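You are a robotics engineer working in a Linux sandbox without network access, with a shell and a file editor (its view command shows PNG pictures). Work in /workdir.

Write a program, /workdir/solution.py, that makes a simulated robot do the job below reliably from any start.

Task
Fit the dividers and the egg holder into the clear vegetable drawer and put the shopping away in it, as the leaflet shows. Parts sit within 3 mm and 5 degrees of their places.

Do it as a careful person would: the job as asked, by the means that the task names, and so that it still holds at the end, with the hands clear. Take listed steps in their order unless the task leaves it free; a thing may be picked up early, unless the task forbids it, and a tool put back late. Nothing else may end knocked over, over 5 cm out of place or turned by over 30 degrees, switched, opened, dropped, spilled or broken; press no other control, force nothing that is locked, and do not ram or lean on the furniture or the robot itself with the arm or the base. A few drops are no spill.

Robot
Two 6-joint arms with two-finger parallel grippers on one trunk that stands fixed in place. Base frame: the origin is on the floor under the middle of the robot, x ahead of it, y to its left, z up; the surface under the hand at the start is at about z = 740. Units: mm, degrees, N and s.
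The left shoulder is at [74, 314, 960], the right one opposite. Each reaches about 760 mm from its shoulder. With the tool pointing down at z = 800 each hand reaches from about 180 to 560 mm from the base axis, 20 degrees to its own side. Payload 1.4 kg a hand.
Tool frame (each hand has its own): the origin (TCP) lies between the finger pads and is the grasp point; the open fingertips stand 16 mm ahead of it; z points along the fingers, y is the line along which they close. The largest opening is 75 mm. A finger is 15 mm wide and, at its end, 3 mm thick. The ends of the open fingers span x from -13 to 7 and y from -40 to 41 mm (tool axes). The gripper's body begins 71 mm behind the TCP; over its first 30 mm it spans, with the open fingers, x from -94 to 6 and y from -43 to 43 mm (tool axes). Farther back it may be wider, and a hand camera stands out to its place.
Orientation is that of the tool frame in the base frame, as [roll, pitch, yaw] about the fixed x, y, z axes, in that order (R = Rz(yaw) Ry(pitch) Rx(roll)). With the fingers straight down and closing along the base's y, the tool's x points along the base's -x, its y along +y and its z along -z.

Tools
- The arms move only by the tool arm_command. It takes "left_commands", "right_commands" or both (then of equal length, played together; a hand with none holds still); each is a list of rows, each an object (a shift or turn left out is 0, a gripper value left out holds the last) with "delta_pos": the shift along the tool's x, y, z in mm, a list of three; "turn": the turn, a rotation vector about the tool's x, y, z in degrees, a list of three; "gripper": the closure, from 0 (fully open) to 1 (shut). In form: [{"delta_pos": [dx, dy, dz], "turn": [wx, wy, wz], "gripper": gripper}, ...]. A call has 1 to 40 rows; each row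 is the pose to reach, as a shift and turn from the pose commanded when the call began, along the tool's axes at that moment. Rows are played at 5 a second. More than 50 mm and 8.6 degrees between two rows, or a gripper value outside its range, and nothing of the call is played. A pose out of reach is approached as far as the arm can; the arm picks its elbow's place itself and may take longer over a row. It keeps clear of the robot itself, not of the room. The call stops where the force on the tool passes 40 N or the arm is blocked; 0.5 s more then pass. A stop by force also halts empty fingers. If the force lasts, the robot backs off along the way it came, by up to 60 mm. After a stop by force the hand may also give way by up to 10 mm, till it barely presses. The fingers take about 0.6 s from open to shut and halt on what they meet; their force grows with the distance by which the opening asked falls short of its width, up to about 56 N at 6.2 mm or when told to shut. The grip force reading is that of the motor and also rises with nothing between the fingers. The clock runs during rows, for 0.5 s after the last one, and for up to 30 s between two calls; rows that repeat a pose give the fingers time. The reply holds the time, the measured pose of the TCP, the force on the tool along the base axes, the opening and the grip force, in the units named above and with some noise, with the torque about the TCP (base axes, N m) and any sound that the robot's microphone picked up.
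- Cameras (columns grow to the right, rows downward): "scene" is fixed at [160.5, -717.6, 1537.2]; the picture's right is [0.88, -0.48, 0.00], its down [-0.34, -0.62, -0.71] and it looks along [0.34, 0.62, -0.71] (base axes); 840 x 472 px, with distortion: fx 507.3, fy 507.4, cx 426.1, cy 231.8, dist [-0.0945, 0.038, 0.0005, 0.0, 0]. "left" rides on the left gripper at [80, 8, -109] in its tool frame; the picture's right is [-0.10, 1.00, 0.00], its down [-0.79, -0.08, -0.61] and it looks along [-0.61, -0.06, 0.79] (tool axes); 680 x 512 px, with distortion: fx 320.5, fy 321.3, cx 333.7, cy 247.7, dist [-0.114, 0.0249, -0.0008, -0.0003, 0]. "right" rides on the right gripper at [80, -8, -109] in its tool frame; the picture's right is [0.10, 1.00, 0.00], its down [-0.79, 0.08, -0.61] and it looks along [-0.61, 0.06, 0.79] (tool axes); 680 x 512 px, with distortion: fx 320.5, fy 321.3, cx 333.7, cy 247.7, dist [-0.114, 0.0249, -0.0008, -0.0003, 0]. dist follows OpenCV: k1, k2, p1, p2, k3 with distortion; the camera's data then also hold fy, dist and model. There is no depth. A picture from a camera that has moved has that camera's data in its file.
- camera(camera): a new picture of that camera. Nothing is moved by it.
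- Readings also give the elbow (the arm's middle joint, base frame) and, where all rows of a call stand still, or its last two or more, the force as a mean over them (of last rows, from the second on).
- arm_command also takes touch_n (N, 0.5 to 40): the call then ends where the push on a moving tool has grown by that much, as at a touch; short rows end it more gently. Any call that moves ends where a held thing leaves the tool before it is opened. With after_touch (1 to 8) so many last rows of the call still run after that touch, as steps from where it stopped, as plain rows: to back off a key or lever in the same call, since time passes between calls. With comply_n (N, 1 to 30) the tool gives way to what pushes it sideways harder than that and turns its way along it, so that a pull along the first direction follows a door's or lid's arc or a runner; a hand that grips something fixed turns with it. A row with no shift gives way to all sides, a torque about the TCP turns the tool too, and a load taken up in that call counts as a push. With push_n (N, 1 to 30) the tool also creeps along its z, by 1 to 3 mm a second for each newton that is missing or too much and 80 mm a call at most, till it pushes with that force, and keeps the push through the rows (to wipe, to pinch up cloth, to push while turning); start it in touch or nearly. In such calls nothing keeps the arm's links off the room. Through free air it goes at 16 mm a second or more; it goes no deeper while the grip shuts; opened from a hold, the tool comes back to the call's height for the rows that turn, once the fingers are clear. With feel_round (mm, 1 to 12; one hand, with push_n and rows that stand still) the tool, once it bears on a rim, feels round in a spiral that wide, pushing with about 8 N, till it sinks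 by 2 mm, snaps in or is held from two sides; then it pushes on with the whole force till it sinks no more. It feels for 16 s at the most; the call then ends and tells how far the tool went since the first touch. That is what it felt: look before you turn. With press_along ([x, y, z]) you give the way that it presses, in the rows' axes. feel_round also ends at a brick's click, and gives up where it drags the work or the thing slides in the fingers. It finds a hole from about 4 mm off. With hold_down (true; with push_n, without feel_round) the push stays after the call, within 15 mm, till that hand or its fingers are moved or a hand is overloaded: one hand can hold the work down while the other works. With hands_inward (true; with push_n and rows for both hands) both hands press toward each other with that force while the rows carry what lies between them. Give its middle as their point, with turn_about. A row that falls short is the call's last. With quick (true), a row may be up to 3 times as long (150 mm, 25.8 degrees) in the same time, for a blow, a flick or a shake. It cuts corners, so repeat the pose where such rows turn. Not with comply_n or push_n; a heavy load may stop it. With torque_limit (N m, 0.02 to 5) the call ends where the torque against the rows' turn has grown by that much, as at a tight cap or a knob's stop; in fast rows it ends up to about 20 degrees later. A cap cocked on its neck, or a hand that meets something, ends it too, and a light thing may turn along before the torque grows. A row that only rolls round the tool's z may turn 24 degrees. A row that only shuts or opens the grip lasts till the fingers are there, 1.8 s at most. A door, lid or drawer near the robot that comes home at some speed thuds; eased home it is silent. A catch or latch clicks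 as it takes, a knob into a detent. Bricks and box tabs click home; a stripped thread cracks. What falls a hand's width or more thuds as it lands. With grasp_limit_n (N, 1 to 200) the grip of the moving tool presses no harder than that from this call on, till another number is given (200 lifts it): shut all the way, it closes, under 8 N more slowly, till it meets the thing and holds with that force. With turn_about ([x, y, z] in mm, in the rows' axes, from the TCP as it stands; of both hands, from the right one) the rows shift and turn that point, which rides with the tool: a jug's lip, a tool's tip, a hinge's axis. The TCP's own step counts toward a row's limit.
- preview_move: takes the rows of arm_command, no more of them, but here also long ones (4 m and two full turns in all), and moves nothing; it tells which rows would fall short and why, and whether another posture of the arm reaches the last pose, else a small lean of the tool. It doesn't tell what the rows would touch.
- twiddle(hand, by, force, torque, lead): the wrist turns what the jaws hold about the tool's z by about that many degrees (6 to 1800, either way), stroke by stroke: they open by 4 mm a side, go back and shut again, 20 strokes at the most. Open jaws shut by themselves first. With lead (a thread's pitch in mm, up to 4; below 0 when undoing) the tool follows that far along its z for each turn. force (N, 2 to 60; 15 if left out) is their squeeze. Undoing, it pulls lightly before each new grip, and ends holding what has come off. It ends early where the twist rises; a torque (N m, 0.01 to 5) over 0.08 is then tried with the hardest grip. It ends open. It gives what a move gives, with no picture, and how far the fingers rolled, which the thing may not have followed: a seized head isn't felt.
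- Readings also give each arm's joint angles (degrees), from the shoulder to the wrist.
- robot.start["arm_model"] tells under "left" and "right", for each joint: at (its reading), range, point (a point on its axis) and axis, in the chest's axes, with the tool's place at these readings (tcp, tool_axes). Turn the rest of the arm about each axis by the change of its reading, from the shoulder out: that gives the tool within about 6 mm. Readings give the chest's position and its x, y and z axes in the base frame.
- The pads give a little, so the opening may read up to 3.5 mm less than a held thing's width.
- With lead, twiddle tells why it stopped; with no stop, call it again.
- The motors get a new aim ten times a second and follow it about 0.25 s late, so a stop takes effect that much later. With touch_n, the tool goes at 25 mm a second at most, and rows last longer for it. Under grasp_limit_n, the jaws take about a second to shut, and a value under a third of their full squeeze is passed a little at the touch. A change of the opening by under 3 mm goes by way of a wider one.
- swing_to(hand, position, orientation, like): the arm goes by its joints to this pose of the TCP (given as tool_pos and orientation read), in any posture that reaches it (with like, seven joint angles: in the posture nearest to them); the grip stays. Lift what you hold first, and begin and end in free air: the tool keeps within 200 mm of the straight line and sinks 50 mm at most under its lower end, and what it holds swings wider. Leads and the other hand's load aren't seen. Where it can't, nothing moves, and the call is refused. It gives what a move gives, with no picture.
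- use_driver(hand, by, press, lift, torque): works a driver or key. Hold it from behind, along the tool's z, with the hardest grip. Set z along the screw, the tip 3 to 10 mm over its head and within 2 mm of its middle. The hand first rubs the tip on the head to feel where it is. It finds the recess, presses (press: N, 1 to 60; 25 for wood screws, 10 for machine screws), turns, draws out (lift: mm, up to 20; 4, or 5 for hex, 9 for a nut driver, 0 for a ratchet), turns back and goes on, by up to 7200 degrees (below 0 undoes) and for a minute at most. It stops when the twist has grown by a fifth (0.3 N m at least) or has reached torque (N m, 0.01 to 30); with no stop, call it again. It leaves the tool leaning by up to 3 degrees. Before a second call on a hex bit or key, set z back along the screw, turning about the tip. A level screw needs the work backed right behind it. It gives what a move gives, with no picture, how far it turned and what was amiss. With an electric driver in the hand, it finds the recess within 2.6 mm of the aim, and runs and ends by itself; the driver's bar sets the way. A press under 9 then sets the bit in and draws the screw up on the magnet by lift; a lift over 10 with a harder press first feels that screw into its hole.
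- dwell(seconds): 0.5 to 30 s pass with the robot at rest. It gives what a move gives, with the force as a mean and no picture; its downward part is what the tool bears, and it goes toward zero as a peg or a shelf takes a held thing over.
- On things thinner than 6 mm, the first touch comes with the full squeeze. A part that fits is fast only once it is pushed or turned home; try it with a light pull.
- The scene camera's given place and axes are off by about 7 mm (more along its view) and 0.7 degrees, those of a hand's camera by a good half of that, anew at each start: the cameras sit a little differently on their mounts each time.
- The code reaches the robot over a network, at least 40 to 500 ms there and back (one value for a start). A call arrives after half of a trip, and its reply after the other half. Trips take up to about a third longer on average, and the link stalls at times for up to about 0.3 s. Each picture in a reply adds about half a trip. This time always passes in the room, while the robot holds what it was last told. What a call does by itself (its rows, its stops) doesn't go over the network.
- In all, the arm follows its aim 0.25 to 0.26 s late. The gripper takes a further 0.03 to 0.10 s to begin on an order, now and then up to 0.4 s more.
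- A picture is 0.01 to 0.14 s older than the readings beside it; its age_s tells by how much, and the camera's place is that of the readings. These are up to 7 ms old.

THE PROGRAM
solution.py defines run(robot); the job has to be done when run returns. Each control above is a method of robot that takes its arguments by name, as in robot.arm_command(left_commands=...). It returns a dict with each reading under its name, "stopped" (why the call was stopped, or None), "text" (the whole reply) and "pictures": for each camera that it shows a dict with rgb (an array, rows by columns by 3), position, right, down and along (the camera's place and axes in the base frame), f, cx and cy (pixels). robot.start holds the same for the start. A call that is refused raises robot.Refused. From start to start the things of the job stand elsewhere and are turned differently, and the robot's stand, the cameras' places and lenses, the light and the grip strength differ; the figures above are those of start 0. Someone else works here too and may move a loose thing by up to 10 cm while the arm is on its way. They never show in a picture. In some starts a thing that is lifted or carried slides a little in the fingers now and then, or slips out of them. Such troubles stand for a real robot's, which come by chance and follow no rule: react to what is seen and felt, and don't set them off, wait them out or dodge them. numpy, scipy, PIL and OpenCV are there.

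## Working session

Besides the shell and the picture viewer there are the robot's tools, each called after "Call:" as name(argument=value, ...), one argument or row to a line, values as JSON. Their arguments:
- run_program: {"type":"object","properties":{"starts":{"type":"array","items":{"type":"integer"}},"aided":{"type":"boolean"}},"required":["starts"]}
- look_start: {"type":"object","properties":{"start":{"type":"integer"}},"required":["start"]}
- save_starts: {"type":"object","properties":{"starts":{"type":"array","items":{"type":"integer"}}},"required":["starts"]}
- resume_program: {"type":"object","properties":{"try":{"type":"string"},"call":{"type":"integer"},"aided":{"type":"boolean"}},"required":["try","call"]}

Start 0 reads:
time_s: 0.0
left_tool_pos: [222.2, 502.5, 1021.2]
left_orientation: [179.3, -0.2, -179.9]
left_ft_force: [0.0, -0.9, 0.7]
left_torque: [0.0, 0.04, 0.03]
left_grip_width: 75.0
left_grasp_force: 0.0
left_joint angles: [-44.1, 4.0, 0.0, 91.1, 84.6, 90.7, -44.0]
left_elbow: [88.0, 327.1, 1223.1]
right_tool_pos: [264.3, -70.6, 973.6]
right_orientation: [-180.0, 0.2, -179.8]
right_ft_force: [0.5, -0.2, -0.2]
right_torque: [0.0, 0.0, 0.0]
right_grip_width: 75.0
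right_grasp_force: 0.0
right_joint angles: [42.8, 14.4, 0.0, 89.8, 75.7, 90.1, 42.6]
right_elbow: [122.9, -242.1, 1216.0]
chest position: [0.1, -0.0, 960.0]
chest axes: [[1.0, -0.0002, 0.0], [0.0002, 1.0, 0.0], [0.0, 0.0, 1.0]]
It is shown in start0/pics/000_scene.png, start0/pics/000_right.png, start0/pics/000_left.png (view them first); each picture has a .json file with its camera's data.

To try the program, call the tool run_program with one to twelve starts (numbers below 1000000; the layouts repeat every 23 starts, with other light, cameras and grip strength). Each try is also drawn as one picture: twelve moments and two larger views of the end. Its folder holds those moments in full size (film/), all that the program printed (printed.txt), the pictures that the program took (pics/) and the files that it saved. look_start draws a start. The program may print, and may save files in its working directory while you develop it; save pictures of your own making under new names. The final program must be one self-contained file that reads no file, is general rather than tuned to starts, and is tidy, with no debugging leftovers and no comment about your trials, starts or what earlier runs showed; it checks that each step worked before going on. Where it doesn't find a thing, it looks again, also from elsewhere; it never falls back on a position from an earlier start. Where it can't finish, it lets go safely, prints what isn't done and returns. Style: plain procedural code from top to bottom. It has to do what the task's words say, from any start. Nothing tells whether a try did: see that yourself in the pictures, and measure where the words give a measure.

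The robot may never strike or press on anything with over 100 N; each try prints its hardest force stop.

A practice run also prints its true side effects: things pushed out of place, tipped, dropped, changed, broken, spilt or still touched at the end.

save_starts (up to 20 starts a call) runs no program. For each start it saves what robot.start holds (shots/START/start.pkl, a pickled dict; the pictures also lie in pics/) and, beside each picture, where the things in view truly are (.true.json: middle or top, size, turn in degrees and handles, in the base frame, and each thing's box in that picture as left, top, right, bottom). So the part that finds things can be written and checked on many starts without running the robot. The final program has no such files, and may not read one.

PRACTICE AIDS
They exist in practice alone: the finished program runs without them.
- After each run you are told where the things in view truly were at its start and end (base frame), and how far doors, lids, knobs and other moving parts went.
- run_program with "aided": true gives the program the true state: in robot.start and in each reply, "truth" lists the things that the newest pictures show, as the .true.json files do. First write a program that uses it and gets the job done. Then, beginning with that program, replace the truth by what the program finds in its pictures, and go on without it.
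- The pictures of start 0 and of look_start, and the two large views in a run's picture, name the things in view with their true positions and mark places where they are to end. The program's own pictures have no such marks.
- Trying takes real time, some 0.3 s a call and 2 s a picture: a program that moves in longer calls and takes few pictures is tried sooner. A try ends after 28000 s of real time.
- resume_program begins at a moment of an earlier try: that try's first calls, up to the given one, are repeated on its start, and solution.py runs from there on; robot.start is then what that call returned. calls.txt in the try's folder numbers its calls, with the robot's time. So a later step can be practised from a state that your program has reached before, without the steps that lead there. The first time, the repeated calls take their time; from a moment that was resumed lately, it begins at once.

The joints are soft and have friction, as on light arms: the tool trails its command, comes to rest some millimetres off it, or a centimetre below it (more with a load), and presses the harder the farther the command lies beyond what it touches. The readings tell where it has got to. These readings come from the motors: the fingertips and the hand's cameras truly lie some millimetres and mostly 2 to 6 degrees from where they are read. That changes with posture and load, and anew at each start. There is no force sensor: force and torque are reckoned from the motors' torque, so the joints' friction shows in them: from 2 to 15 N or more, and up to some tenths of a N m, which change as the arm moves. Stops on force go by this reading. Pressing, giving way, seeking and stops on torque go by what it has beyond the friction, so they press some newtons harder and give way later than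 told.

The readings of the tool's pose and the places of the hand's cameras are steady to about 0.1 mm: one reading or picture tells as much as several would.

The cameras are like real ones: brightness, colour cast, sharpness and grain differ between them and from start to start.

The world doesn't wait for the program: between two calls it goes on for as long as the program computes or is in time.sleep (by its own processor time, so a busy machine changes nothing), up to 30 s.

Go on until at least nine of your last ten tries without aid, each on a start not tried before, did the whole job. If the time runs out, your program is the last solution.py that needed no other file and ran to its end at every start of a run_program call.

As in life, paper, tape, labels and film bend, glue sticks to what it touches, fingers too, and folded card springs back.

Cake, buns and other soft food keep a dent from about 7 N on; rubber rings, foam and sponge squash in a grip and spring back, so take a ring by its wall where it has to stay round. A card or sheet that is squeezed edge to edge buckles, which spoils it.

```bash
cd /workdir; ls -laR . | head -50; for f in start0/pics/*.json; do echo $f; cat $f; echo; done; nproc; free -g; python3 -c "import cv2, scipy, numpy; print(cv2.__version__, scipy.__version__, numpy.__version__)"; pip list 2>/dev/null
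```

```text
.:
total 16
drwxr-xr-x  4 agent agent 4096 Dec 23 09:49 .
drwxr-xr-x 22 root  root  4096 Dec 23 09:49 ..
drwxr-xr-x  2 agent agent 4096 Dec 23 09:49 pics
drwxr-xr-x  3 agent agent 4096 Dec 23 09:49 start0

./pics:
total 8
drwxr-xr-x 2 agent agent 4096 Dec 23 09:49 .
drwxr-xr-x 4 agent agent 4096 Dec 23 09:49 ..

./start0:
total 12
drwxr-xr-x 3 agent agent 4096 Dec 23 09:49 .
drwxr-xr-x 4 agent agent 4096 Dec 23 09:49 ..
drwxr-xr-x 2 agent agent 4096 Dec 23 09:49 pics

./start0/pics:
total 1604
drwxr-xr-x 2 agent agent   4096 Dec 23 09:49 .
drwxr-xr-x 3 agent agent   4096 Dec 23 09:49 ..
-rw-r--r-- 1 agent agent    276 Jan  1  1970 000_left.json
-rw-r--r-- 1 agent agent 523961 Jan  1  1970 000_left.png
-rw-r--r-- 1 agent agent    275 Jan  1  1970 000_right.json
-rw-r--r-- 1 agent agent 530895 Jan  1  1970 000_right.png
-rw-r--r-- 1 agent agent    268 Jan  1  1970 000_scene.json
-rw-r--r-- 1 agent agent 563062 Jan  1  1970 000_scene.png
start0/pics/000_left.json
{"position": [143.2, 508.8, 1131.2], "right": [0.0957, 0.9953, 0.0127], "down": [0.7899, -0.0837, 0.6074], "along": [0.6057, -0.0482, -0.7943], "f": 320.5, "cx": 333.7, "cy": 247.7, "fy": 321.3, "dist": [-0.114, 0.0249, -0.0008, -0.0003, 0], "model": "radial", "age_s": 0.014}
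start0/pics/000_right.json
{"position": [185.0, -78.4, 1082.4], "right": [-0.1021, 0.9948, 0.0005], "down": [0.7853, 0.0803, 0.6138], "along": [0.6107, 0.0631, -0.7894], "f": 320.5, "cx": 333.7, "cy": 247.7, "fy": 321.3, "dist": [-0.114, 0.0249, -0.0008, -0.0003, 0], "model": "radial", "age_s": 0.027}
start0/pics/000_scene.json
{"position": [160.5, -717.6, 1537.2], "right": [0.8773, -0.48, 0.0], "down": [-0.3401, -0.6216, -0.7056], "along": [0.3387, 0.619, -0.7086], "f": 507.3, "cx": 426.1, "cy": 231.8, "fy": 507.4, "dist": [-0.0945, 0.038, 0.0005, 0.0, 0], "model": "radial", "age_s": 0.124}
2
               total        used        free      shared  buff/cache   available
Mem:               3           0           3           0           0           3
Swap:              0           0           0
4.12.0 1.16.1 2.3.5
```

View /workdir/start0/pics/000_scene.png

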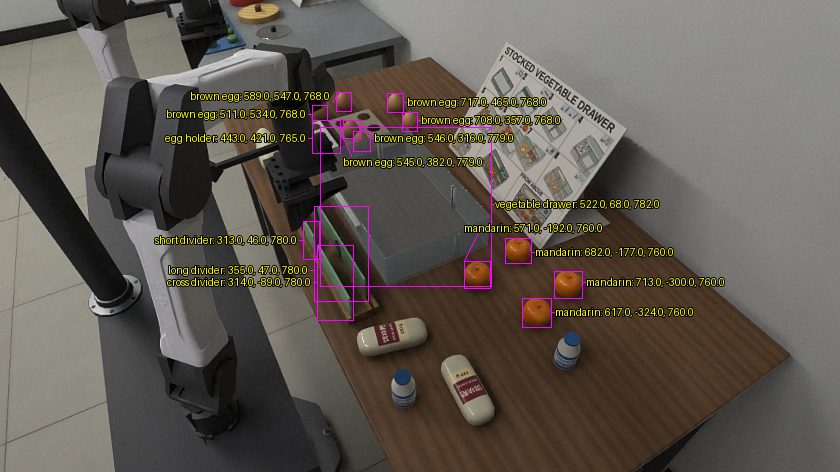

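View /workdir/start0/pics/000_right.png

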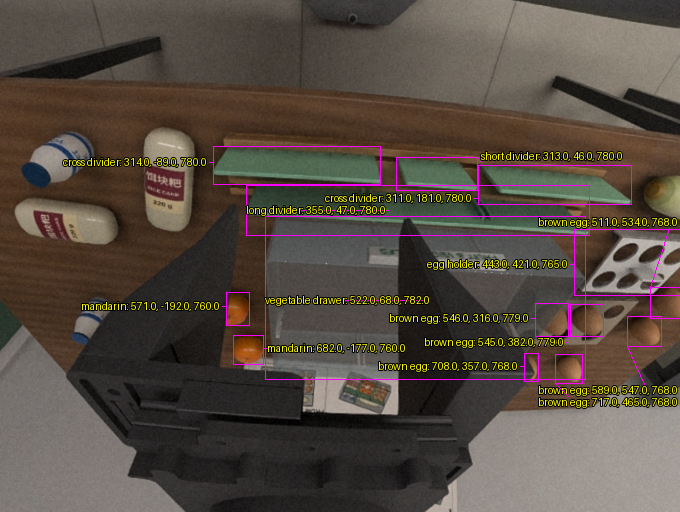

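View /workdir/start0/pics/000_left.png

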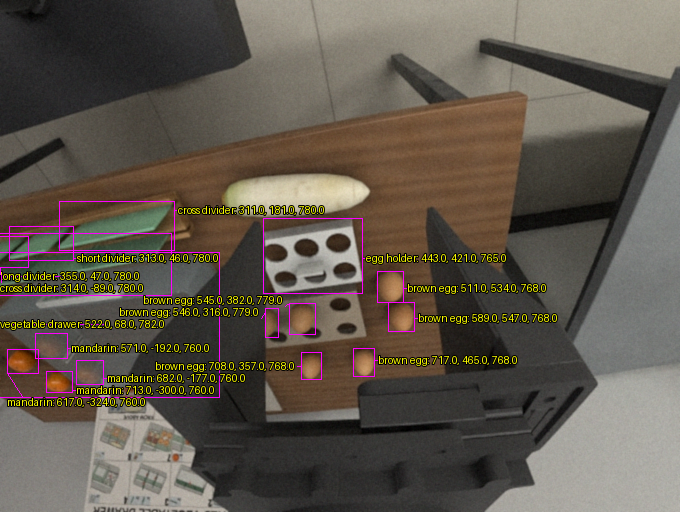

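Call:
save_starts(
  starts=[0,1,2,3,4,5,6,7,8,9,10,11],
)

```text
shots/0: start.pkl, pics/000_scene.true.json, pics/000_right.true.json, pics/000_left.true.json
shots/1: start.pkl, pics/000_scene.true.json, pics/000_right.true.json, pics/000_left.true.json
shots/2: start.pkl, pics/000_scene.true.json, pics/000_right.true.json, pics/000_left.true.json
shots/3: start.pkl, pics/000_scene.true.json, pics/000_right.true.json, pics/000_left.true.json
shots/4: start.pkl, pics/000_scene.true.json, pics/000_right.true.json, pics/000_left.true.json
shots/5: start.pkl, pics/000_scene.true.json, pics/000_right.true.json, pics/000_left.true.json
shots/6: start.pkl, pics/000_scene.true.json, pics/000_right.true.json, pics/000_left.true.json
shots/7: start.pkl, pics/000_scene.true.json, pics/000_right.true.json, pics/000_left.true.json
shots/8: start.pkl, pics/000_scene.true.json, pics/000_right.true.json, pics/000_left.true.json
shots/9: start.pkl, pics/000_scene.true.json, pics/000_right.true.json, pics/000_left.true.json
shots/10: start.pkl, pics/000_scene.true.json, pics/000_right.true.json, pics/000_left.true.json
shots/11: start.pkl, pics/000_scene.true.json, pics/000_right.true.json, pics/000_left.true.json
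```

Call:
look_start(
  start=1,
)

```text
time_s: 0.0
left_tool_pos: [308.0, 126.2, 974.1]
left_orientation: [-179.7, -0.1, 179.8]
left_ft_force: [1.0, 0.1, -0.4]
left_torque: [0.0, 0.0, 0.0]
left_grip_width: 75.0
left_grasp_force: 0.0
left_joint angles: [30.6, 14.8, 0.0, 89.2, 75.9, 89.7, 30.4]
left_elbow: [135.0, 254.9, 1215.0]
right_tool_pos: [297.1, -151.6, 1009.8]
right_orientation: [179.8, -0.1, -180.0]
right_ft_force: [-0.4, -0.1, 0.2]
right_torque: [0.03, 0.0, 0.0]
right_grip_width: 75.0
right_grasp_force: 0.1
right_joint angles: [27.7, 10.4, 0.0, 86.5, 83.1, 89.8, 27.7]
right_elbow: [120.0, -268.9, 1220.0]
chest position: [-0.0, -0.0, 960.0]
chest axes: [[1.0, -0.0002, 0.0], [0.0002, 1.0, 0.0], [0.0, 0.0, 1.0]]
pictures: runs/002_start1/pics/000_scene.png, runs/002_start1/pics/000_right.png, runs/002_start1/pics/000_left.png
```

```bash
cd /workdir; ls -R shots/0 runs; cat shots/0/pics/*.true.json; python3 -c "
import pickle
s=pickle.load(open('shots/0/start.pkl','rb'))
for k,v in s.items():
    if k=='pictures':
        for c,p in v.items(): print(c,{a:(b if a!='rgb' else b.shape) for a,b in p.items()})
    else: print(k,repr(v))
"
```

```text
runs:
002_start1

runs/002_start1:
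pics

runs/002_start1/pics:
000_left.json
000_left.png
000_right.json
000_right.png
000_scene.json
000_scene.png

shots/0:
pics
start.pkl

shots/0/pics:
000_left.json
000_left.png
000_left.true.json
000_right.json
000_right.png
000_right.true.json
000_scene.json
000_scene.png
000_scene.true.json
{"time_s": 0.0, "things": [{"name": "vegetable drawer", "centre": [522.0, 68.0, 782.0], "size": [380.0, 252.0, 85.0], "yaw": -90.0, "tilt": 0, "foot_top_z": [740.0, 825.0], "box": [-10, 252, 219, 397]}, {"name": "long divider", "centre": [355.0, 47.0, 780.0], "size": [370.0, 16.0, 70.0], "yaw": -89.0, "tilt": 0, "foot_top_z": [745.0, 815.0], "box": [-26, 233, 171, 295]}, {"name": "cross divider", "centre": [311.0, 181.0, 780.0], "size": [153.0, 4.0, 70.0], "yaw": -89.0, "tilt": 0, "foot_top_z": [745.0, 815.0], "box": [59, 201, 174, 250]}, {"name": "cross divider", "centre": [314.0, -89.0, 780.0], "size": [153.0, 4.0, 70.0], "yaw": -89.0, "tilt": 0, "foot_top_z": [745.0, 815.0], "box": [-26, 236, 28, 267]}, {"name": "short divider", "centre": [313.0, 46.0, 780.0], "size": [69.0, 4.0, 70.0], "yaw": -89.0, "tilt": 0, "foot_top_z": [745.0, 815.0], "box": [9, 226, 73, 260]}, {"name": "egg holder", "centre": [443.0, 421.0, 765.0], "size": [106.0, 142.0, 50.0], "yaw": 0.0, "tilt": 0, "foot_top_z": [740.0, 790.0], "box": [263, 218, 362, 293]}, {"name": "brown egg", "centre": [546.0, 316.0, 779.0], "size": [43.0, 43.0, 55.0], "yaw": -90.0, "tilt": 0, "foot_top_z": [751.0, 806.0], "box": [265, 308, 278, 337]}, {"name": "brown egg", "centre": [545.0, 382.0, 779.0], "size": [43.0, 43.0, 55.0], "yaw": -90.0, "tilt": 0, "foot_top_z": [751.0, 806.0], "box": [289, 303, 315, 334]}, {"name": "brown egg", "centre": [589.0, 547.0, 768.0], "size": [43.0, 43.0, 55.0], "yaw": 158.0, "tilt": 0, "foot_top_z":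 [740.0, 795.0], "box": [388, 302, 414, 331]}, {"name": "brown egg", "centre": [708.0, 357.0, 768.0], "size": [43.0, 43.0, 55.0], "yaw": 96.0, "tilt": 0, "foot_top_z": [740.0, 795.0], "box": [301, 352, 321, 379]}, {"name": "brown egg", "centre": [717.0, 465.0, 768.0], "size": [43.0, 43.0, 55.0], "yaw": -116.0, "tilt": 0, "foot_top_z": [740.0, 795.0], "box": [353, 348, 374, 376]}, {"name": "brown egg", "centre": [511.0, 534.0, 768.0], "size": [43.0, 43.0, 55.0], "yaw": -73.0, "tilt": 0, "foot_top_z": [740.0, 795.0], "box": [377, 271, 403, 302]}, {"name": "mandarin", "centre": [682.0, -177.0, 760.0], "size": [53.0, 52.0, 40.0], "yaw": -107.0, "tilt": 0, "foot_top_z": [740.0, 780.0], "box": [76, 360, 103, 384]}, {"name": "mandarin", "centre": [713.0, -300.0, 760.0], "size": [53.0, 52.0, 40.0], "yaw": -121.0, "tilt": 0, "foot_top_z": [740.0, 780.0], "box": [46, 371, 72, 392]}, {"name": "mandarin", "centre": [571.0, -192.0, 760.0], "size": [53.0, 52.0, 40.0], "yaw": 54.0, "tilt": 0, "foot_top_z": [740.0, 780.0], "box": [35, 333, 67, 358]}, {"name": "mandarin", "centre": [617.0, -324.0, 760.0], "size": [53.0, 52.0, 40.0], "yaw": 144.0, "tilt": 0, "foot_top_z": [740.0, 780.0], "box": [7, 349, 38, 373]}]}{"time_s": 0.0, "things": [{"name": "vegetable drawer", "centre": [522.0, 68.0, 782.0], "size": [380.0, 252.0, 85.0], "yaw": -90.0, "tilt": 0, "foot_top_z": [740.0, 825.0], "box": [265, 216, 585, 379]}, {"name": "long divider", "centre": [355.0, 47.0, 780.0], "size": [370.0, 16.0, 70.0], "yaw": -89.0, "tilt": 0, "foot_top_z": [745.0, 815.0], "box": [246, 185, 589, 235]}, {"name": "cross divider", "centre": [311.0, 181.0, 780.0], "size": [153.0, 4.0, 70.0], "yaw": -89.0, "tilt": 0, "foot_top_z": [745.0, 815.0], "box": [478, 165, 631, 204]}, {"name": "cross divider", "centre": [314.0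, -89.0, 780.0], "size": [153.0, 4.0, 70.0], "yaw": -89.0, "tilt": 0, "foot_top_z": [745.0, 815.0], "box": [213, 146, 380, 184]}, {"name": "short divider", "centre": [313.0, 46.0, 780.0], "size": [69.0, 4.0, 70.0], "yaw": -89.0, "tilt": 0, "foot_top_z": [745.0, 815.0], "box": [396, 157, 477, 190]}, {"name": "egg holder", "centre": [443.0, 421.0, 765.0], "size": [106.0, 142.0, 50.0], "yaw": 0.0, "tilt": 0, "foot_top_z": [740.0, 790.0], "box": [574, 229, 692, 295]}, {"name": "brown egg", "centre": [546.0, 316.0, 779.0], "size": [43.0, 43.0, 55.0], "yaw": -90.0, "tilt": 0, "foot_top_z": [751.0, 806.0], "box": [535, 303, 568, 336]}, {"name": "brown egg", "centre": [545.0, 382.0, 779.0], "size": [43.0, 43.0, 55.0], "yaw": -90.0, "tilt": 0, "foot_top_z": [751.0, 806.0], "box": [570, 304, 603, 336]}, {"name": "brown egg", "centre": [589.0, 547.0, 768.0], "size": [43.0, 43.0, 55.0], "yaw": 158.0, "tilt": 0, "foot_top_z": [740.0, 795.0], "box": [627, 316, 661, 346]}, {"name": "brown egg", "centre": [708.0, 357.0, 768.0], "size": [43.0, 43.0, 55.0], "yaw": 96.0, "tilt": 0, "foot_top_z": [740.0, 795.0], "box": [524, 353, 538, 381]}, {"name": "brown egg", "centre": [717.0, 465.0, 768.0], "size": [43.0, 43.0, 55.0], "yaw": -116.0, "tilt": 0, "foot_top_z": [740.0, 795.0], "box": [555, 354, 582, 383]}, {"name": "brown egg", "centre": [511.0, 534.0, 768.0], "size": [43.0, 43.0, 55.0], "yaw": -73.0, "tilt": 0, "foot_top_z": [740.0, 795.0], "box": [650, 287, 688, 318]}, {"name": "mandarin", "centre": [682.0, -177.0, 760.0], "size": [53.0, 52.0, 40.0], "yaw": -107.0, "tilt": 0, "foot_top_z": [740.0, 780.0], "box": [233, 335, 263, 364]}, {"name": "mandarin", "centre": [713.0, -300.0, 760.0], "size": [53.0, 52.0, 40.0], "yaw": -121.0, "tilt": 0, "foot_top_z": [740.0, 780.0]}, {"name": "mandarin",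 "centre": [571.0, -192.0, 760.0], "size": [53.0, 52.0, 40.0], "yaw": 54.0, "tilt": 0, "foot_top_z": [740.0, 780.0], "box": [226, 292, 249, 325]}, {"name": "mandarin", "centre": [617.0, -324.0, 760.0], "size": [53.0, 52.0, 40.0], "yaw": 144.0, "tilt": 0, "foot_top_z": [740.0, 780.0]}]}{"time_s": 0.0, "things": [{"name": "vegetable drawer", "centre": [522.0, 68.0, 782.0], "size": [380.0, 252.0, 85.0], "yaw": -90.0, "tilt": 0, "foot_top_z": [740.0, 825.0], "box": [320, 127, 491, 286]}, {"name": "long divider", "centre": [355.0, 47.0, 780.0], "size": [370.0, 16.0, 70.0], "yaw": -89.0, "tilt": 0, "foot_top_z": [745.0, 815.0], "box": [314, 206, 368, 301]}, {"name": "cross divider", "centre": [311.0, 181.0, 780.0], "size": [153.0, 4.0, 70.0], "yaw": -89.0, "tilt": 0, "foot_top_z": [745.0, 815.0]}, {"name": "cross divider", "centre": [314.0, -89.0, 780.0], "size": [153.0, 4.0, 70.0], "yaw": -89.0, "tilt": 0, "foot_top_z": [745.0, 815.0], "box": [317, 245, 353, 320]}, {"name": "short divider", "centre": [313.0, 46.0, 780.0], "size": [69.0, 4.0, 70.0], "yaw": -89.0, "tilt": 0, "foot_top_z": [745.0, 815.0], "box": [303, 221, 319, 259]}, {"name": "egg holder", "centre": [443.0, 421.0, 765.0], "size": [106.0, 142.0, 50.0], "yaw": 0.0, "tilt": 0, "foot_top_z": [740.0, 790.0], "box": [312, 120, 340, 153]}, {"name": "brown egg", "centre": [546.0, 316.0, 779.0], "size": [43.0, 43.0, 55.0], "yaw": -90.0, "tilt": 0, "foot_top_z": [751.0, 806.0], "box": [353, 131, 370, 151]}, {"name": "brown egg", "centre": [545.0, 382.0, 779.0], "size": [43.0, 43.0, 55.0], "yaw": -90.0, "tilt": 0, "foot_top_z": [751.0, 806.0], "box": [343, 120, 360, 138]}, {"name": "brown egg", "centre": [589.0, 547.0, 768.0], "size": [43.0, 43.0, 55.0], "yaw": 158.0, "tilt": 0, "foot_top_z": [740.0, 795.0], "box": [336,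 92, 351, 111]}, {"name": "brown egg", "centre": [708.0, 357.0, 768.0], "size": [43.0, 43.0, 55.0], "yaw": 96.0, "tilt": 0, "foot_top_z": [740.0, 795.0], "box": [402, 112, 417, 131]}, {"name": "brown egg", "centre": [717.0, 465.0, 768.0], "size": [43.0, 43.0, 55.0], "yaw": -116.0, "tilt": 0, "foot_top_z": [740.0, 795.0], "box": [387, 93, 403, 112]}, {"name": "brown egg", "centre": [511.0, 534.0, 768.0], "size": [43.0, 43.0, 55.0], "yaw": -73.0, "tilt": 0, "foot_top_z": [740.0, 795.0], "box": [312, 105, 327, 120]}, {"name": "mandarin", "centre": [682.0, -177.0, 760.0], "size": [53.0, 52.0, 40.0], "yaw": -107.0, "tilt": 0, "foot_top_z": [740.0, 780.0], "box": [505, 238, 531, 263]}, {"name": "mandarin", "centre": [713.0, -300.0, 760.0], "size": [53.0, 52.0, 40.0], "yaw": -121.0, "tilt": 0, "foot_top_z": [740.0, 780.0], "box": [554, 271, 582, 298]}, {"name": "mandarin", "centre": [571.0, -192.0, 760.0], "size": [53.0, 52.0, 40.0], "yaw": 54.0, "tilt": 0, "foot_top_z": [740.0, 780.0], "box": [464, 261, 490, 288]}, {"name": "mandarin", "centre": [617.0, -324.0, 760.0], "size": [53.0, 52.0, 40.0], "yaw": 144.0, "tilt": 0, "foot_top_z": [740.0, 780.0], "box": [522, 298, 551, 327]}]}stopped None
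text 'time_s: 0.0\nleft_tool_pos: [222.2, 502.5, 1021.2]\nleft_orientation: [179.3, -0.2, -179.9]\nleft_ft_force: [0.0, -0.9, 0.7]\nleft_torque: [0.0, 0.04, 0.03]\nleft_grip_width: 75.0\nleft_grasp_force: 0.0\nleft_joint angles: [-44.1, 4.0, 0.0, 91.1, 84.6, 90.7, -44.0]\nleft_elbow: [88.0, 327.1, 1223.1]\nright_tool_pos: [264.3, -70.6, 973.6]\nright_orientation: [-180.0, 0.2, -179.8]\nright_ft_force: [0.5, -0.2, -0.2]\nright_torque: [0.0, 0.0, 0.0]\nright_grip_width: 75.0\nright_grasp_force: 0.0\nright_joint angles: [42.8, 14.4, 0.0, 89.8, 75.7, 90.1, 42.6]\nright_elbow: [122.9, -242.1, 1216.0]\nchest position: [0.1, -0.0, 960.0]\nchest axes: [[1.0, -0.0002, 0.0], [0.0002, 1.0, 0.0], [0.0, 0.0, 1.0]]'
time_s 0.0
left_tool_pos [222.2, 502.5, 1021.2]
left_orientation [179.3, -0.2, -179.9]
left_ft_force [0.0, -0.9, 0.7]
left_torque [0.0, 0.04, 0.03]
left_grip_width 75.0
left_grasp_force 0.0
left_joint angles [-44.1, 4.0, 0.0, 91.1, 84.6, 90.7, -44.0]
left_elbow [88.0, 327.1, 1223.1]
right_tool_pos [264.3, -70.6, 973.6]
right_orientation [-180.0, 0.2, -179.8]
right_ft_force [0.5, -0.2, -0.2]
right_torque [0.0, 0.0, 0.0]
right_grip_width 75.0
right_grasp_force 0.0
right_joint angles [42.8, 14.4, 0.0, 89.8, 75.7, 90.1, 42.6]
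right_elbow [122.9, -242.1, 1216.0]
chest position [0.1, -0.0, 960.0]
chest axes [[1.0, -0.0002, 0.0], [0.0002, 1.0, 0.0], [0.0, 0.0, 1.0]]
scene {'position': array([ 160.5, -717.6, 1537.2]), 'right': array([ 0.8773, -0.48  ,  0.    ]), 'down': array([-0.3401, -0.6216, -0.7056]), 'along': array([ 0.3387,  0.619 , -0.7086]), 'f': 507.3, 'cx': 426.1, 'cy': 231.8, 'fy': 507.4, 'dist': array([-0.0945,  0.038 ,  0.0005,  0.    ,  0.    ]), 'model': 'radial', 'age_s': 0.124, 'rgb': (472, 840, 3)}
right {'position': array([ 185. ,  -78.4, 1082.4]), 'right': array([-1.021e-01,  9.948e-01,  5.000e-04]), 'down': array([0.7853, 0.0803, 0.6138]), 'along': array([ 0.6107,  0.0631, -0.7894]), 'f': 320.5, 'cx': 333.7, 'cy': 247.7, 'fy': 321.3, 'dist': array([-0.114 ,  0.0249, -0.0008, -0.0003,  0.    ]), 'model': 'radial', 'age_s': 0.027, 'rgb': (512, 680, 3)}
left {'position': array([ 143.2,  508.8, 1131.2]), 'right': array([0.0957, 0.9953, 0.0127]), 'down': array([ 0.7899, -0.0837,  0.6074]), 'along': array([ 0.6057, -0.0482, -0.7943]), 'f': 320.5, 'cx': 333.7, 'cy': 247.7, 'fy': 321.3, 'dist': array([-0.114 ,  0.0249, -0.0008, -0.0003,  0.    ]), 'model': 'radial', 'age_s': 0.014, 'rgb': (512, 680, 3)}
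arm_model {'left': {'at': [-44.12, 3.95, 0.0, 91.1, 84.58, 90.67, -44.0], 'range': [[-148.0, 173.0], [-88.0, 118.0], [0.0, 0.0], [2.0, 175.0], [-88.0, 88.0], [2.0, 178.0], [-118.0, 118.0]], 'point': [[60.0, 300.0, -40.9], [74.4, 313.9, 0.0], [74.4, 313.9, 0.0], [87.4, 326.6, 263.4], [266.4, 500.1, 301.6], [295.1, 528.0, 227.8], [266.6, 500.9, 192.3]], 'axis': [[0.0, 0.0, -1.0], [-0.6961, 0.7179, 0.0], [0.0, 0.0, 0.0], [-0.6961, 0.7179, 0.0], [-0.6961, 0.7179, 0.0], [0.7179, 0.6961, 0.0063], [0.0036, -0.0128, 0.9999]], 'slides': [False, False, False, False, False, False, False], 'tcp': [222.2, 502.5, 61.4], 'tool_axes': [[-1.0, -0.0021, 0.0036], [-0.0021, 0.9999, 0.0128], [-0.0036, 0.0128, -0.9999]]}, 'right': {'at': [42.83, 14.35, 0.0, 89.79, 75.72, 90.12, 42.57], 'range': [[-148.0, 173.0], [-88.0, 118.0], [0.0, 0.0], [2.0, 175.0], [-88.0, 88.0], [2.0, 178.0], [-118.0, 118.0]], 'point': [[60.0, -300.0, -40.9], [74.6, -286.4, 0.0], [74.6, -286.4, 0.0], [122.6, -241.9, 255.8], [307.6, -70.4, 254.1], [336.7, -43.5, 180.2], [307.9, -70.3, 144.8]], 'axis': [[0.0, 0.0, 1.0], [-0.6799, 0.7333, 0.0], [0.0, 0.0, 0.0], [-0.6799, 0.7333, 0.0], [-0.6799, 0.7333, 0.0], [-0.7333, -0.6799, -0.0025], [0.0032, 0.0001, -1.0]], 'slides': [False, False, False, False, False, False, False], 'tcp': [264.3, -70.5, 13.6], 'tool_axes': [[-1.0, -0.0045, -0.0032], [-0.0045, 1.0, 0.0001], [0.0032, 0.0001, -1.0]]}}
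```

View /workdir/runs/002_start1/pics/000_scene.png

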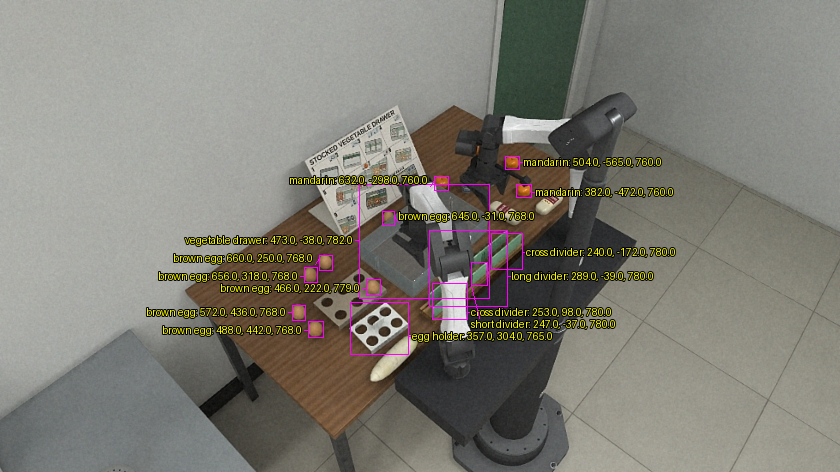

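Call:
save_starts(
  starts=[12,13,14,15,16,17,18,19,20,21,22],
)

```text
shots/12: start.pkl, pics/000_scene.true.json, pics/000_right.true.json, pics/000_left.true.json
shots/13: start.pkl, pics/000_scene.true.json, pics/000_right.true.json, pics/000_left.true.json
shots/14: start.pkl, pics/000_scene.true.json, pics/000_right.true.json, pics/000_left.true.json
shots/15: start.pkl, pics/000_scene.true.json, pics/000_right.true.json, pics/000_left.true.json
shots/16: start.pkl, pics/000_scene.true.json, pics/000_right.true.json, pics/000_left.true.json
shots/17: start.pkl, pics/000_scene.true.json, pics/000_right.true.json, pics/000_left.true.json
shots/18: start.pkl, pics/000_scene.true.json, pics/000_right.true.json, pics/000_left.true.json
shots/19: start.pkl, pics/000_scene.true.json, pics/000_right.true.json, pics/000_left.true.json
shots/20: start.pkl, pics/000_scene.true.json, pics/000_right.true.json, pics/000_left.true.json
shots/21: start.pkl, pics/000_scene.true.json, pics/000_right.true.json, pics/000_left.true.json
shots/22: start.pkl, pics/000_scene.true.json, pics/000_right.true.json, pics/000_left.true.json
```

```bash
cd /workdir; mkdir -p dev view; cat > dev/mont.py <<'E'
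import pickle, numpy as np, cv2, sys
for name,rng in (('a',range(0,6)),('b',range(6,12)),('c',range(12,18)),('d',range(18,23))):
    ims=[]
    for i in rng:
        s=pickle.load(open(f'shots/{i}/start.pkl','rb'))
        im=s['pictures']['scene']['rgb'][:,:,::-1].copy()
        cv2.putText(im,str(i),(10,30),0,1,(0,255,255),2)
        ims.append(im)
    while len(ims)<6: ims.append(np.zeros_like(ims[0]))
    cv2.imwrite(f'view/scene_{name}.png',np.vstack([np.hstack(ims[k:k+2]) for k in (0,2,4)]))
E
sleep 20; ls shots
```

```text
0
1
10
11
12
13
14
15
16
17
18
19
2
20
21
22
3
4
5
6
7
8
9
```

```bash
cd /workdir; python3 dev/mont.py; cat > dev/truth.py <<'E'
import json,pickle,numpy as np
def truth(i):
    T=[]
    for c in ('scene','left','right'):
        for t in json.load(open(f'/workdir/shots/{i}/pics/000_{c}.true.json'))['things']:
            if not any(u['name']==t['name'] and u['centre']==t['centre'] for u in T): T.append(t)
    return T
if __name__=='__main__':
  for i in range(23):
    s=pickle.load(open(f'shots/{i}/start.pkl','rb'))
    print(i,'cam',s['pictures']['scene']['position'],s['pictures']['scene']['f'],s['pictures']['scene']['rgb'].shape,'L',s['left_tool_pos'],'R',s['right_tool_pos'],s['chest position'])
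    T=truth(i)
    for n in sorted(set(t['name'] for t in T)):
        print('    ',n,' | '.join('%d,%d,%d y%d'%(*t['centre'],t['yaw']) for t in T if t['name']==n),[t['size'] for t in T if t['name']==n][0])
E
python3 dev/truth.py
```

```text
0 cam [ 160.5 -717.6 1537.2] 507.3 (472, 840, 3) L [222.2, 502.5, 1021.2] R [264.3, -70.6, 973.6] [0.1, -0.0, 960.0]
     brown egg 546,316,779 y-90 | 545,382,779 y-90 | 589,547,768 y158 | 708,357,768 y96 | 717,465,768 y-116 | 511,534,768 y-73 [43.0, 43.0, 55.0]
     cross divider 311,181,780 y-89 | 314,-89,780 y-89 [153.0, 4.0, 70.0]
     egg holder 443,421,765 y0 [106.0, 142.0, 50.0]
     long divider 355,47,780 y-89 [370.0, 16.0, 70.0]
     mandarin 682,-177,760 y-107 | 713,-300,760 y-121 | 571,-192,760 y54 | 617,-324,760 y144 [53.0, 52.0, 40.0]
     short divider 313,46,780 y-89 [69.0, 4.0, 70.0]
     vegetable drawer 522,68,782 y-90 [380.0, 252.0, 85.0]
1 cam [-396.4  936.9 2255.3] 588.2 (472, 840, 3) L [308.0, 126.2, 974.1] R [297.1, -151.6, 1009.8] [-0.0, -0.0, 960.0]
     brown egg 466,222,779 y-92 | 656,318,768 y91 | 488,442,768 y-142 | 645,-31,768 y-1 | 660,250,768 y121 | 572,436,768 y-32 [43.0, 43.0, 55.0]
     cross divider 253,98,780 y-93 | 240,-172,780 y-93 [153.0, 4.0, 70.0]
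     egg holder 357,304,765 y174 [106.0, 142.0, 50.0]
     long divider 289,-39,780 y-93 [370.0, 16.0, 70.0]
     mandarin 635,-541,760 y-63 | 504,-565,760 y-158 | 632,-298,760 y65 | 382,-472,760 y-167 [53.0, 52.0, 40.0]
     short divider 247,-37,780 y-93 [69.0, 4.0, 70.0]
     vegetable drawer 473,-38,782 y-90 [380.0, 252.0, 85.0]
2 cam [  47.2 -836.9 1498.1] 554.7 (472, 840, 3) L [276.1, 442.0, 970.7] R [298.2, -149.5, 1000.3] [0.1, 0.0, 960.0]
     brown egg 552,174,779 y-90 | 400,363,768 y54 | 585,399,768 y-164 | 695,201,768 y64 | 694,109,768 y80 | 508,380,768 y82 [43.0, 43.0, 55.0]
     cross divider 313,35,780 y-90 | 313,-235,780 y-90 [153.0, 4.0, 70.0]
     egg holder 425,209,765 y-1 [106.0, 142.0, 50.0]
     long divider 355,-100,780 y-90 [370.0, 16.0, 70.0]
     mandarin 738,-346,760 y-151 | 733,-466,760 y142 | 500,-388,760 y89 | 575,-404,760 y-94 [53.0, 52.0, 40.0]
     short divider 313,-100,780 y-90 [69.0, 4.0, 70.0]
     vegetable drawer 522,-77,782 y-92 [380.0, 252.0, 85.0]
3 cam [  -5.2  681.7 2039.9] 588.2 (472, 840, 3) L [263.7, 69.4, 974.5] R [318.9, -232.1, 998.8] [-0.0, 0.0, 960.1]
     brown egg 512,215,779 y-86 | 516,455,768 y-122 | 601,429,768 y-114 | 664,268,768 y-64 | 574,285,779 y-86 | 569,351,779 y-86 [43.0, 43.0, 55.0]
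     cross divider 267,52,780 y-93 | 253,-218,780 y-93 [153.0, 4.0, 70.0]
     egg holder 391,335,765 y0 [106.0, 142.0, 50.0]
     long divider 302,-85,780 y-93 [370.0, 16.0, 70.0]
     mandarin 477,-460,760 y173 | 562,-384,760 y-30 | 414,-310,760 y-156 | 258,-350,760 y106 [53.0, 52.0, 40.0]
     short divider 260,-83,780 y-93 [69.0, 4.0, 70.0]
     vegetable drawer 483,-40,782 y-96 [380.0, 252.0, 85.0]
4 cam [ 173.1  893.3 1456. ] 493.9 (472, 840, 3) L [342.2, 282.4, 973.5] R [287.9, -420.1, 1001.9] [0.0, -0.0, 959.9]
     brown egg 425,534,768 y97 | 502,390,779 y-90 | 617,537,768 y118 | 568,324,779 y-90 | 642,400,768 y-24 | 642,316,768 y66 [43.0, 43.0, 55.0]
     cross divider 292,173,780 y-96 | 261,-96,780 y-96 [153.0, 4.0, 70.0]
     egg holder 390,363,765 y-9 [106.0, 142.0, 50.0]
     long divider 318,34,780 y-96 [370.0, 16.0, 70.0]
     mandarin 548,-191,760 y-88 | 607,-265,760 y104 | 490,-269,760 y-12 | 720,-327,760 y-37 [53.0, 52.0, 40.0]
     short divider 276,39,780 y-96 [69.0, 4.0, 70.0]
     vegetable drawer 520,64,782 y-84 [380.0, 252.0, 85.0]
5 cam [   45.7 -1172.9  1755.4] 588.2 (472, 840, 3) L [275.6, 440.9, 993.6] R [245.4, -480.7, 973.0] [-0.1, 0.1, 960.1]
     brown egg 565,432,768 y-108 | 548,274,779 y-94 | 425,422,768 y178 | 609,204,779 y-94 | 614,269,779 y-94 | 707,355,768 y133 [43.0, 43.0, 55.0]
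     cross divider 305,58,780 y-91 | 301,-212,780 y-91 [153.0, 4.0, 70.0]
     egg holder 437,309,765 y1 [106.0, 142.0, 50.0]
     long divider 345,-77,780 y-91 [370.0, 16.0, 70.0]
     mandarin 421,-463,760 y-141 | 613,-449,760 y13 | 520,-564,760 y-79 | 353,-349,760 y-93 [53.0, 52.0, 40.0]
     short divider 303,-77,780 y-91 [69.0, 4.0, 70.0]
     vegetable drawer 517,-48,782 y-89 [380.0, 252.0, 85.0]
6 cam [ 270.2 -802.7 1749.8] 443.9 (472, 840, 3) L [297.3, 407.8, 972.4] R [216.7, -510.8, 973.9] [0.0, -0.2, 960.1]
     brown egg 693,111,768 y-49 | 552,190,779 y-90 | 552,256,779 y-90 | 714,254,768 y41 | 474,122,768 y109 | 584,337,768 y-93 [43.0, 43.0, 55.0]
     cross divider 294,-1,780 y-87 | 308,-271,780 y-87 [153.0, 4.0, 70.0]
     egg holder 447,271,765 y179 [106.0, 142.0, 50.0]
     long divider 343,-134,780 y-87 [370.0, 16.0, 70.0]
     mandarin 556,-413,760 y156 | 764,-542,760 y-168 | 505,-610,760 y-74 | 642,-653,760 y-161 [53.0, 52.0, 40.0]
     short divider 301,-136,780 y-87 [69.0, 4.0, 70.0]
     vegetable drawer 533,-149,782 y-97 [380.0, 252.0, 85.0]
7 cam [-487.8 -999.8 2236.2] 588.2 (472, 840, 3) L [301.2, 393.3, 973.5] R [296.5, -260.4, 973.7] [0.1, 0.2, 960.1]
     brown egg 502,124,779 y-90 | 502,190,779 y-90 | 551,355,768 y151 | 568,124,779 y-90 | 636,171,768 y-167 | 425,314,768 y175 [43.0, 43.0, 55.0]
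     cross divider 286,4,780 y-92 | 276,-266,780 y-92 [153.0, 4.0, 70.0]
     egg holder 381,191,765 y5 [106.0, 142.0, 50.0]
     long divider 323,-132,780 y-92 [370.0, 16.0, 70.0]
     mandarin 478,-561,760 y-10 | 704,-494,760 y-70 | 275,-639,760 y53 | 500,-676,760 y-179 [53.0, 52.0, 40.0]
     short divider 281,-131,780 y-92 [69.0, 4.0, 70.0]
     vegetable drawer 504,-177,782 y-92 [380.0, 252.0, 85.0]
8 cam [ 230.5  244.4 1912.2] 390.7 (472, 840, 3) L [344.7, 193.3, 973.8] R [273.6, -445.8, 1000.1] [0.1, -0.2, 960.1]
     brown egg 603,550,768 y79 | 456,299,768 y-56 | 703,303,768 y-78 | 607,304,779 y-91 | 703,483,768 y98 | 470,541,768 y-170 [43.0, 43.0, 55.0]
     cross divider 313,185,780 y-90 | 313,-85,780 y-90 [153.0, 4.0, 70.0]
     egg holder 420,421,765 y2 [106.0, 142.0, 50.0]
     long divider 355,50,780 y-90 [370.0, 16.0, 70.0]
     mandarin 773,-286,760 y-100 | 654,-256,760 y142 | 650,-360,760 y-61 | 477,-225,760 y69 [53.0, 52.0, 40.0]
     short divider 313,50,780 y-90 [69.0, 4.0, 70.0]
     vegetable drawer 519,29,782 y-87 [380.0, 252.0, 85.0]
9 cam [ 110.4  759.  1455.1] 487.7 (472, 840, 3) L [267.6, 53.4, 974.1] R [232.1, -493.2, 1023.0] [-0.1, -0.0, 960.1]
     brown egg 495,174,779 y-89 | 413,387,768 y-115 | 493,306,779 y-89 | 666,223,768 y118 | 619,388,768 y-39 | 524,393,768 y172 [43.0, 43.0, 55.0]
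     cross divider 240,55,780 y-88 | 247,-215,780 y-88 [153.0, 4.0, 70.0]
     egg holder 383,238,765 y-6 [106.0, 142.0, 50.0]
     long divider 286,-78,780 y-88 [370.0, 16.0, 70.0]
     mandarin 644,-358,760 y-96 | 698,-456,760 y-54 | 572,-605,760 y-31 | 556,-438,760 y-144 [53.0, 52.0, 40.0]
     short divider 244,-80,780 y-88 [69.0, 4.0, 70.0]
     vegetable drawer 494,-106,782 y-98 [380.0, 252.0, 85.0]
10 cam [ -184.7 -1504.6  1915.1] 588.2 (472, 840, 3) L [272.5, 23.5, 974.3] R [274.3, -190.3, 1022.4] [0.0, -0.0, 960.2]
     brown egg 502,174,779 y-90 | 502,240,779 y-90 | 432,137,768 y-76 | 667,308,768 y120 | 434,385,768 y-99 | 646,205,768 y175 [43.0, 43.0, 55.0]
     cross divider 240,35,780 y-90 | 238,-235,780 y-90 [153.0, 4.0, 70.0]
     egg holder 382,258,765 y-177 [106.0, 142.0, 50.0]
     long divider 281,-100,780 y-90 [370.0, 16.0, 70.0]
     mandarin 685,-480,760 y-35 | 592,-417,760 y-81 | 456,-373,760 y83 | 286,-589,760 y137 [53.0, 52.0, 40.0]
     short divider 239,-100,780 y-90 [69.0, 4.0, 70.0]
     vegetable drawer 470,-119,782 y-88 [380.0, 252.0, 85.0]
11 cam [-159.8 1055.6 2198.8] 588.2 (472, 840, 3) L [273.0, 443.5, 970.9] R [248.2, -481.6, 973.6] [-0.0, 0.0, 959.9]
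     brown egg 642,162,768 y-100 | 492,294,779 y-91 | 636,419,768 y-104 | 650,255,768 y-76 | 505,442,768 y-19 | 654,341,768 y-99 [43.0, 43.0, 55.0]
     cross divider 269,88,780 y-90 | 268,-182,780 y-90 [153.0, 4.0, 70.0]
     egg holder 381,297,765 y-5 [106.0, 142.0, 50.0]
     long divider 310,-47,780 y-90 [370.0, 16.0, 70.0]
     mandarin 632,-494,760 y-177 | 700,-357,760 y49 | 553,-567,760 y-75 | 557,-337,760 y46 [53.0, 52.0, 40.0]
     short divider 268,-47,780 y-90 [69.0, 4.0, 70.0]
     vegetable drawer 473,-62,782 y-89 [380.0, 252.0, 85.0]
12 cam [-197.2  969.5 2265. ] 588.2 (472, 840, 3) L [268.8, 454.0, 1024.1] R [256.7, -470.4, 972.0] [-0.1, -0.0, 960.2]
     brown egg 499,211,779 y-88 | 640,378,768 y95 | 412,427,768 y-120 | 650,315,768 y-88 | 596,443,768 y-7 | 530,443,768 y83 [43.0, 43.0, 55.0]
     cross divider 257,59,780 y-93 | 242,-211,780 y-93 [153.0, 4.0, 70.0]
     egg holder 372,259,765 y-19 [106.0, 142.0, 50.0]
     long divider 291,-78,780 y-93 [370.0, 16.0, 70.0]
     mandarin 568,-341,760 y156 | 278,-551,760 y154 | 712,-355,760 y-43 | 369,-584,760 y161 [53.0, 52.0, 40.0]
     short divider 249,-76,780 y-93 [69.0, 4.0, 70.0]
     vegetable drawer 468,-49,782 y-90 [380.0, 252.0, 85.0]
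13 cam [ 162.9 -907.3 1616.5] 535.3 (472, 840, 3) L [267.7, 50.4, 974.2] R [300.4, -144.1, 1015.2] [0.1, -0.2, 960.1]
     brown egg 502,174,779 y-90 | 584,389,768 y-101 | 421,387,768 y131 | 568,174,779 y-90 | 633,169,768 y-89 | 646,322,768 y149 [43.0, 43.0, 55.0]
     cross divider 253,46,780 y-89 | 257,-224,780 y-89 [153.0, 4.0, 70.0]
     egg holder 392,222,765 y-4 [106.0, 142.0, 50.0]
     long divider 297,-88,780 y-89 [370.0, 16.0, 70.0]
     mandarin 654,-406,760 y-163 | 531,-473,760 y-54 | 748,-546,760 y-138 | 511,-599,760 y121 [53.0, 52.0, 40.0]
     short divider 255,-89,780 y-89 [69.0, 4.0, 70.0]
     vegetable drawer 472,-81,782 y-86 [380.0, 252.0, 85.0]
14 cam [  62.  1146.1 1695.5] 588.2 (472, 840, 3) L [278.0, 186.2, 1021.2] R [289.3, -420.5, 968.8] [-0.2, 0.1, 959.8]
     brown egg 658,453,768 y116 | 636,280,768 y-172 | 338,495,768 y-88 | 659,349,768 y-13 | 555,376,779 y-94 | 510,546,768 y49 [43.0, 43.0, 55.0]
     cross divider 247,201,780 y-89 | 249,-69,780 y-89 [153.0, 4.0, 70.0]
     egg holder 362,371,765 y-1 [106.0, 142.0, 50.0]
     long divider 290,67,780 y-89 [370.0, 16.0, 70.0]
     mandarin 522,-237,760 y-22 | 603,-216,760 y-12 | 614,-347,760 y144 | 479,-332,760 y-152 [53.0, 52.0, 40.0]
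     short divider 248,66,780 y-89 [69.0, 4.0, 70.0]
     vegetable drawer 492,29,782 y-87 [380.0, 252.0, 85.0]
15 cam [ 200.7 -699.9 1759.7] 482.6 (472, 840, 3) L [269.7, 452.5, 1015.4] R [342.7, -197.0, 973.4] [-0.0, 0.0, 960.1]
     brown egg 647,305,768 y143 | 502,340,779 y-90 | 651,394,768 y44 | 568,274,779 y-90 | 523,482,768 y166 | 404,454,768 y103 [43.0, 43.0, 55.0]
     cross divider 304,135,780 y-96 | 274,-133,780 y-96 [153.0, 4.0, 70.0]
     egg holder 387,326,765 y-179 [106.0, 142.0, 50.0]
     long divider 331,-4,780 y-96 [370.0, 16.0, 70.0]
     mandarin 609,-547,760 y-42 | 635,-329,760 y-125 | 489,-284,760 y-177 | 327,-498,760 y152 [53.0, 52.0, 40.0]
     short divider 289,1,780 y-96 [69.0, 4.0, 70.0]
     vegetable drawer 515,-14,782 y-91 [380.0, 252.0, 85.0]
16 cam [ 245.6 -723.9 1735.5] 496.4 (472, 840, 3) L [287.3, 427.5, 972.6] R [309.1, -244.8, 973.7] [0.1, -0.1, 959.9]
     brown egg 635,299,768 y99 | 375,351,768 y104 | 514,378,768 y77 | 560,163,779 y-88 | 665,200,768 y-97 | 416,126,768 y95 [43.0, 43.0, 55.0]
     cross divider 251,36,780 y-86 | 271,-234,780 y-86 [153.0, 4.0, 70.0]
     egg holder 385,240,765 y0 [106.0, 142.0, 50.0]
     long divider 303,-96,780 y-86 [370.0, 16.0, 70.0]
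     mandarin 399,-405,760 y-103 | 716,-485,760 y-162 | 541,-350,760 y4 | 574,-576,760 y16 [53.0, 52.0, 40.0]
     short divider 261,-99,780 y-86 [69.0, 4.0, 70.0]
     vegetable drawer 494,-110,782 y-90 [380.0, 252.0, 85.0]
17 cam [-255.9  574.1 1925.9] 588.2 (472, 840, 3) L [272.9, 7.8, 974.8] R [209.1, -514.1, 973.5] [-0.1, -0.1, 959.9]
     brown egg 487,125,779 y-90 | 661,136,768 y3 | 486,352,768 y11 | 553,125,779 y-90 | 640,317,768 y-169 | 643,203,768 y87 [43.0, 43.0, 55.0]
     cross divider 248,-15,780 y-91 | 245,-285,780 y-91 [153.0, 4.0, 70.0]
     egg holder 386,185,765 y2 [106.0, 142.0, 50.0]
     long divider 289,-151,780 y-91 [370.0, 16.0, 70.0]
     mandarin 393,-394,760 y179 | 664,-544,760 y15 | 587,-426,760 y-1 | 387,-636,760 y161 [53.0, 52.0, 40.0]
     short divider 247,-150,780 y-91 [69.0, 4.0, 70.0]
     vegetable drawer 465,-144,782 y-88 [380.0, 252.0, 85.0]
18 cam [ 330.  -741.9 1700. ] 452.2 (472, 840, 3) L [253.8, 473.4, 1002.9] R [269.1, -449.9, 970.3] [-0.1, -0.0, 960.0]
     brown egg 552,274,779 y-90 | 521,484,768 y47 | 552,406,779 y-90 | 640,499,768 y100 | 704,254,768 y-168 | 717,361,768 y-52 [43.0, 43.0, 55.0]
     cross divider 309,145,780 y-91 | 304,-125,780 y-91 [153.0, 4.0, 70.0]
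     egg holder 450,352,765 y2 [106.0, 142.0, 50.0]
     long divider 349,9,780 y-91 [370.0, 16.0, 70.0]
     mandarin 523,-395,760 y-61 | 669,-331,760 y-1 | 518,-246,760 y1 | 650,-503,760 y-57 [53.0, 52.0, 40.0]
     short divider 307,10,780 y-91 [69.0, 4.0, 70.0]
     vegetable drawer 530,28,782 y-91 [380.0, 252.0, 85.0]
19 cam [   86.  -1371.   2084.9] 588.2 (472, 840, 3) L [246.4, 484.0, 973.0] R [276.1, -443.2, 972.2] [0.1, 0.2, 960.0]
     brown egg 551,321,779 y-88 | 664,535,768 y36 | 451,522,768 y18 | 617,323,779 y-88 | 691,321,768 y54 | 703,455,768 y-142 [43.0, 43.0, 55.0]
     cross divider 304,171,780 y-90 | 306,-99,780 y-90 [153.0, 4.0, 70.0]
     egg holder 436,381,765 y-3 [106.0, 142.0, 50.0]
     long divider 347,37,780 y-90 [370.0, 16.0, 70.0]
     mandarin 651,-498,760 y-158 | 539,-385,760 y-174 | 517,-233,760 y-11 | 645,-222,760 y-87 [53.0, 52.0, 40.0]
     short divider 305,36,780 y-90 [69.0, 4.0, 70.0]
     vegetable drawer 512,53,782 y-90 [380.0, 252.0, 85.0]
20 cam [ -83.9  362.4 1648.3] 454.8 (472, 840, 3) L [273.5, 9.2, 974.6] R [202.7, -521.0, 973.4] [0.2, -0.1, 959.9]
     brown egg 693,169,768 y73 | 668,342,768 y158 | 467,340,768 y-176 | 608,101,779 y-89 | 699,242,768 y-65 | 555,349,768 y-161 [43.0, 43.0, 55.0]
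     cross divider 312,-46,780 y-88 | 322,-315,780 y-88 [153.0, 4.0, 70.0]
     egg holder 418,163,765 y0 [106.0, 142.0, 50.0]
     long divider 359,-179,780 y-88 [370.0, 16.0, 70.0]
     mandarin 549,-641,760 y-15 | 666,-607,760 y110 | 534,-424,760 y101 | 779,-456,760 y-103 [53.0, 52.0, 40.0]
     short divider 317,-180,780 y-88 [69.0, 4.0, 70.0]
     vegetable drawer 540,-145,782 y-87 [380.0, 252.0, 85.0]
21 cam [ 154.1 -849.2 1898.6] 588.2 (472, 840, 3) L [234.6, 494.5, 972.9] R [286.0, -429.0, 971.5] [-0.1, 0.1, 959.9]
     brown egg 549,309,779 y-91 | 689,313,768 y-170 | 445,348,768 y-64 | 610,532,768 y104 | 694,461,768 y174 | 617,440,779 y-91 [43.0, 43.0, 55.0]
     cross divider 325,190,780 y-93 | 312,-79,780 y-93 [153.0, 4.0, 70.0]
     egg holder 436,529,765 y-168 [106.0, 142.0, 50.0]
     long divider 361,53,780 y-93 [370.0, 16.0, 70.0]
     mandarin 662,-197,760 y5 | 581,-243,760 y-77 | 731,-317,760 y-170 | 276,-223,760 y171 [53.0, 52.0, 40.0]
     short divider 319,55,780 y-93 [69.0, 4.0, 70.0]
     vegetable drawer 537,56,782 y-87 [380.0, 252.0, 85.0]
22 cam [  67.1  779.4 1999.7] 564.3 (472, 840, 3) L [303.1, 138.8, 999.2] R [268.1, -458.0, 971.7] [-0.1, -0.1, 960.0]
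     brown egg 536,275,779 y-91 | 600,493,768 y36 | 426,455,768 y137 | 712,266,768 y53 | 603,340,779 y-91 | 531,488,768 y-179 [43.0, 43.0, 55.0]
     cross divider 305,128,780 y-90 | 305,-142,780 y-90 [153.0, 4.0, 70.0]
     egg holder 413,314,765 y-3 [106.0, 142.0, 50.0]
     long divider 347,-7,780 y-90 [370.0, 16.0, 70.0]
     mandarin 472,-393,760 y-15 | 793,-273,760 y46 | 583,-268,760 y-46 | 704,-274,760 y-85 [53.0, 52.0, 40.0]
     short divider 305,-7,780 y-90 [69.0, 4.0, 70.0]
     vegetable drawer 552,8,782 y-83 [380.0, 252.0, 85.0]
```

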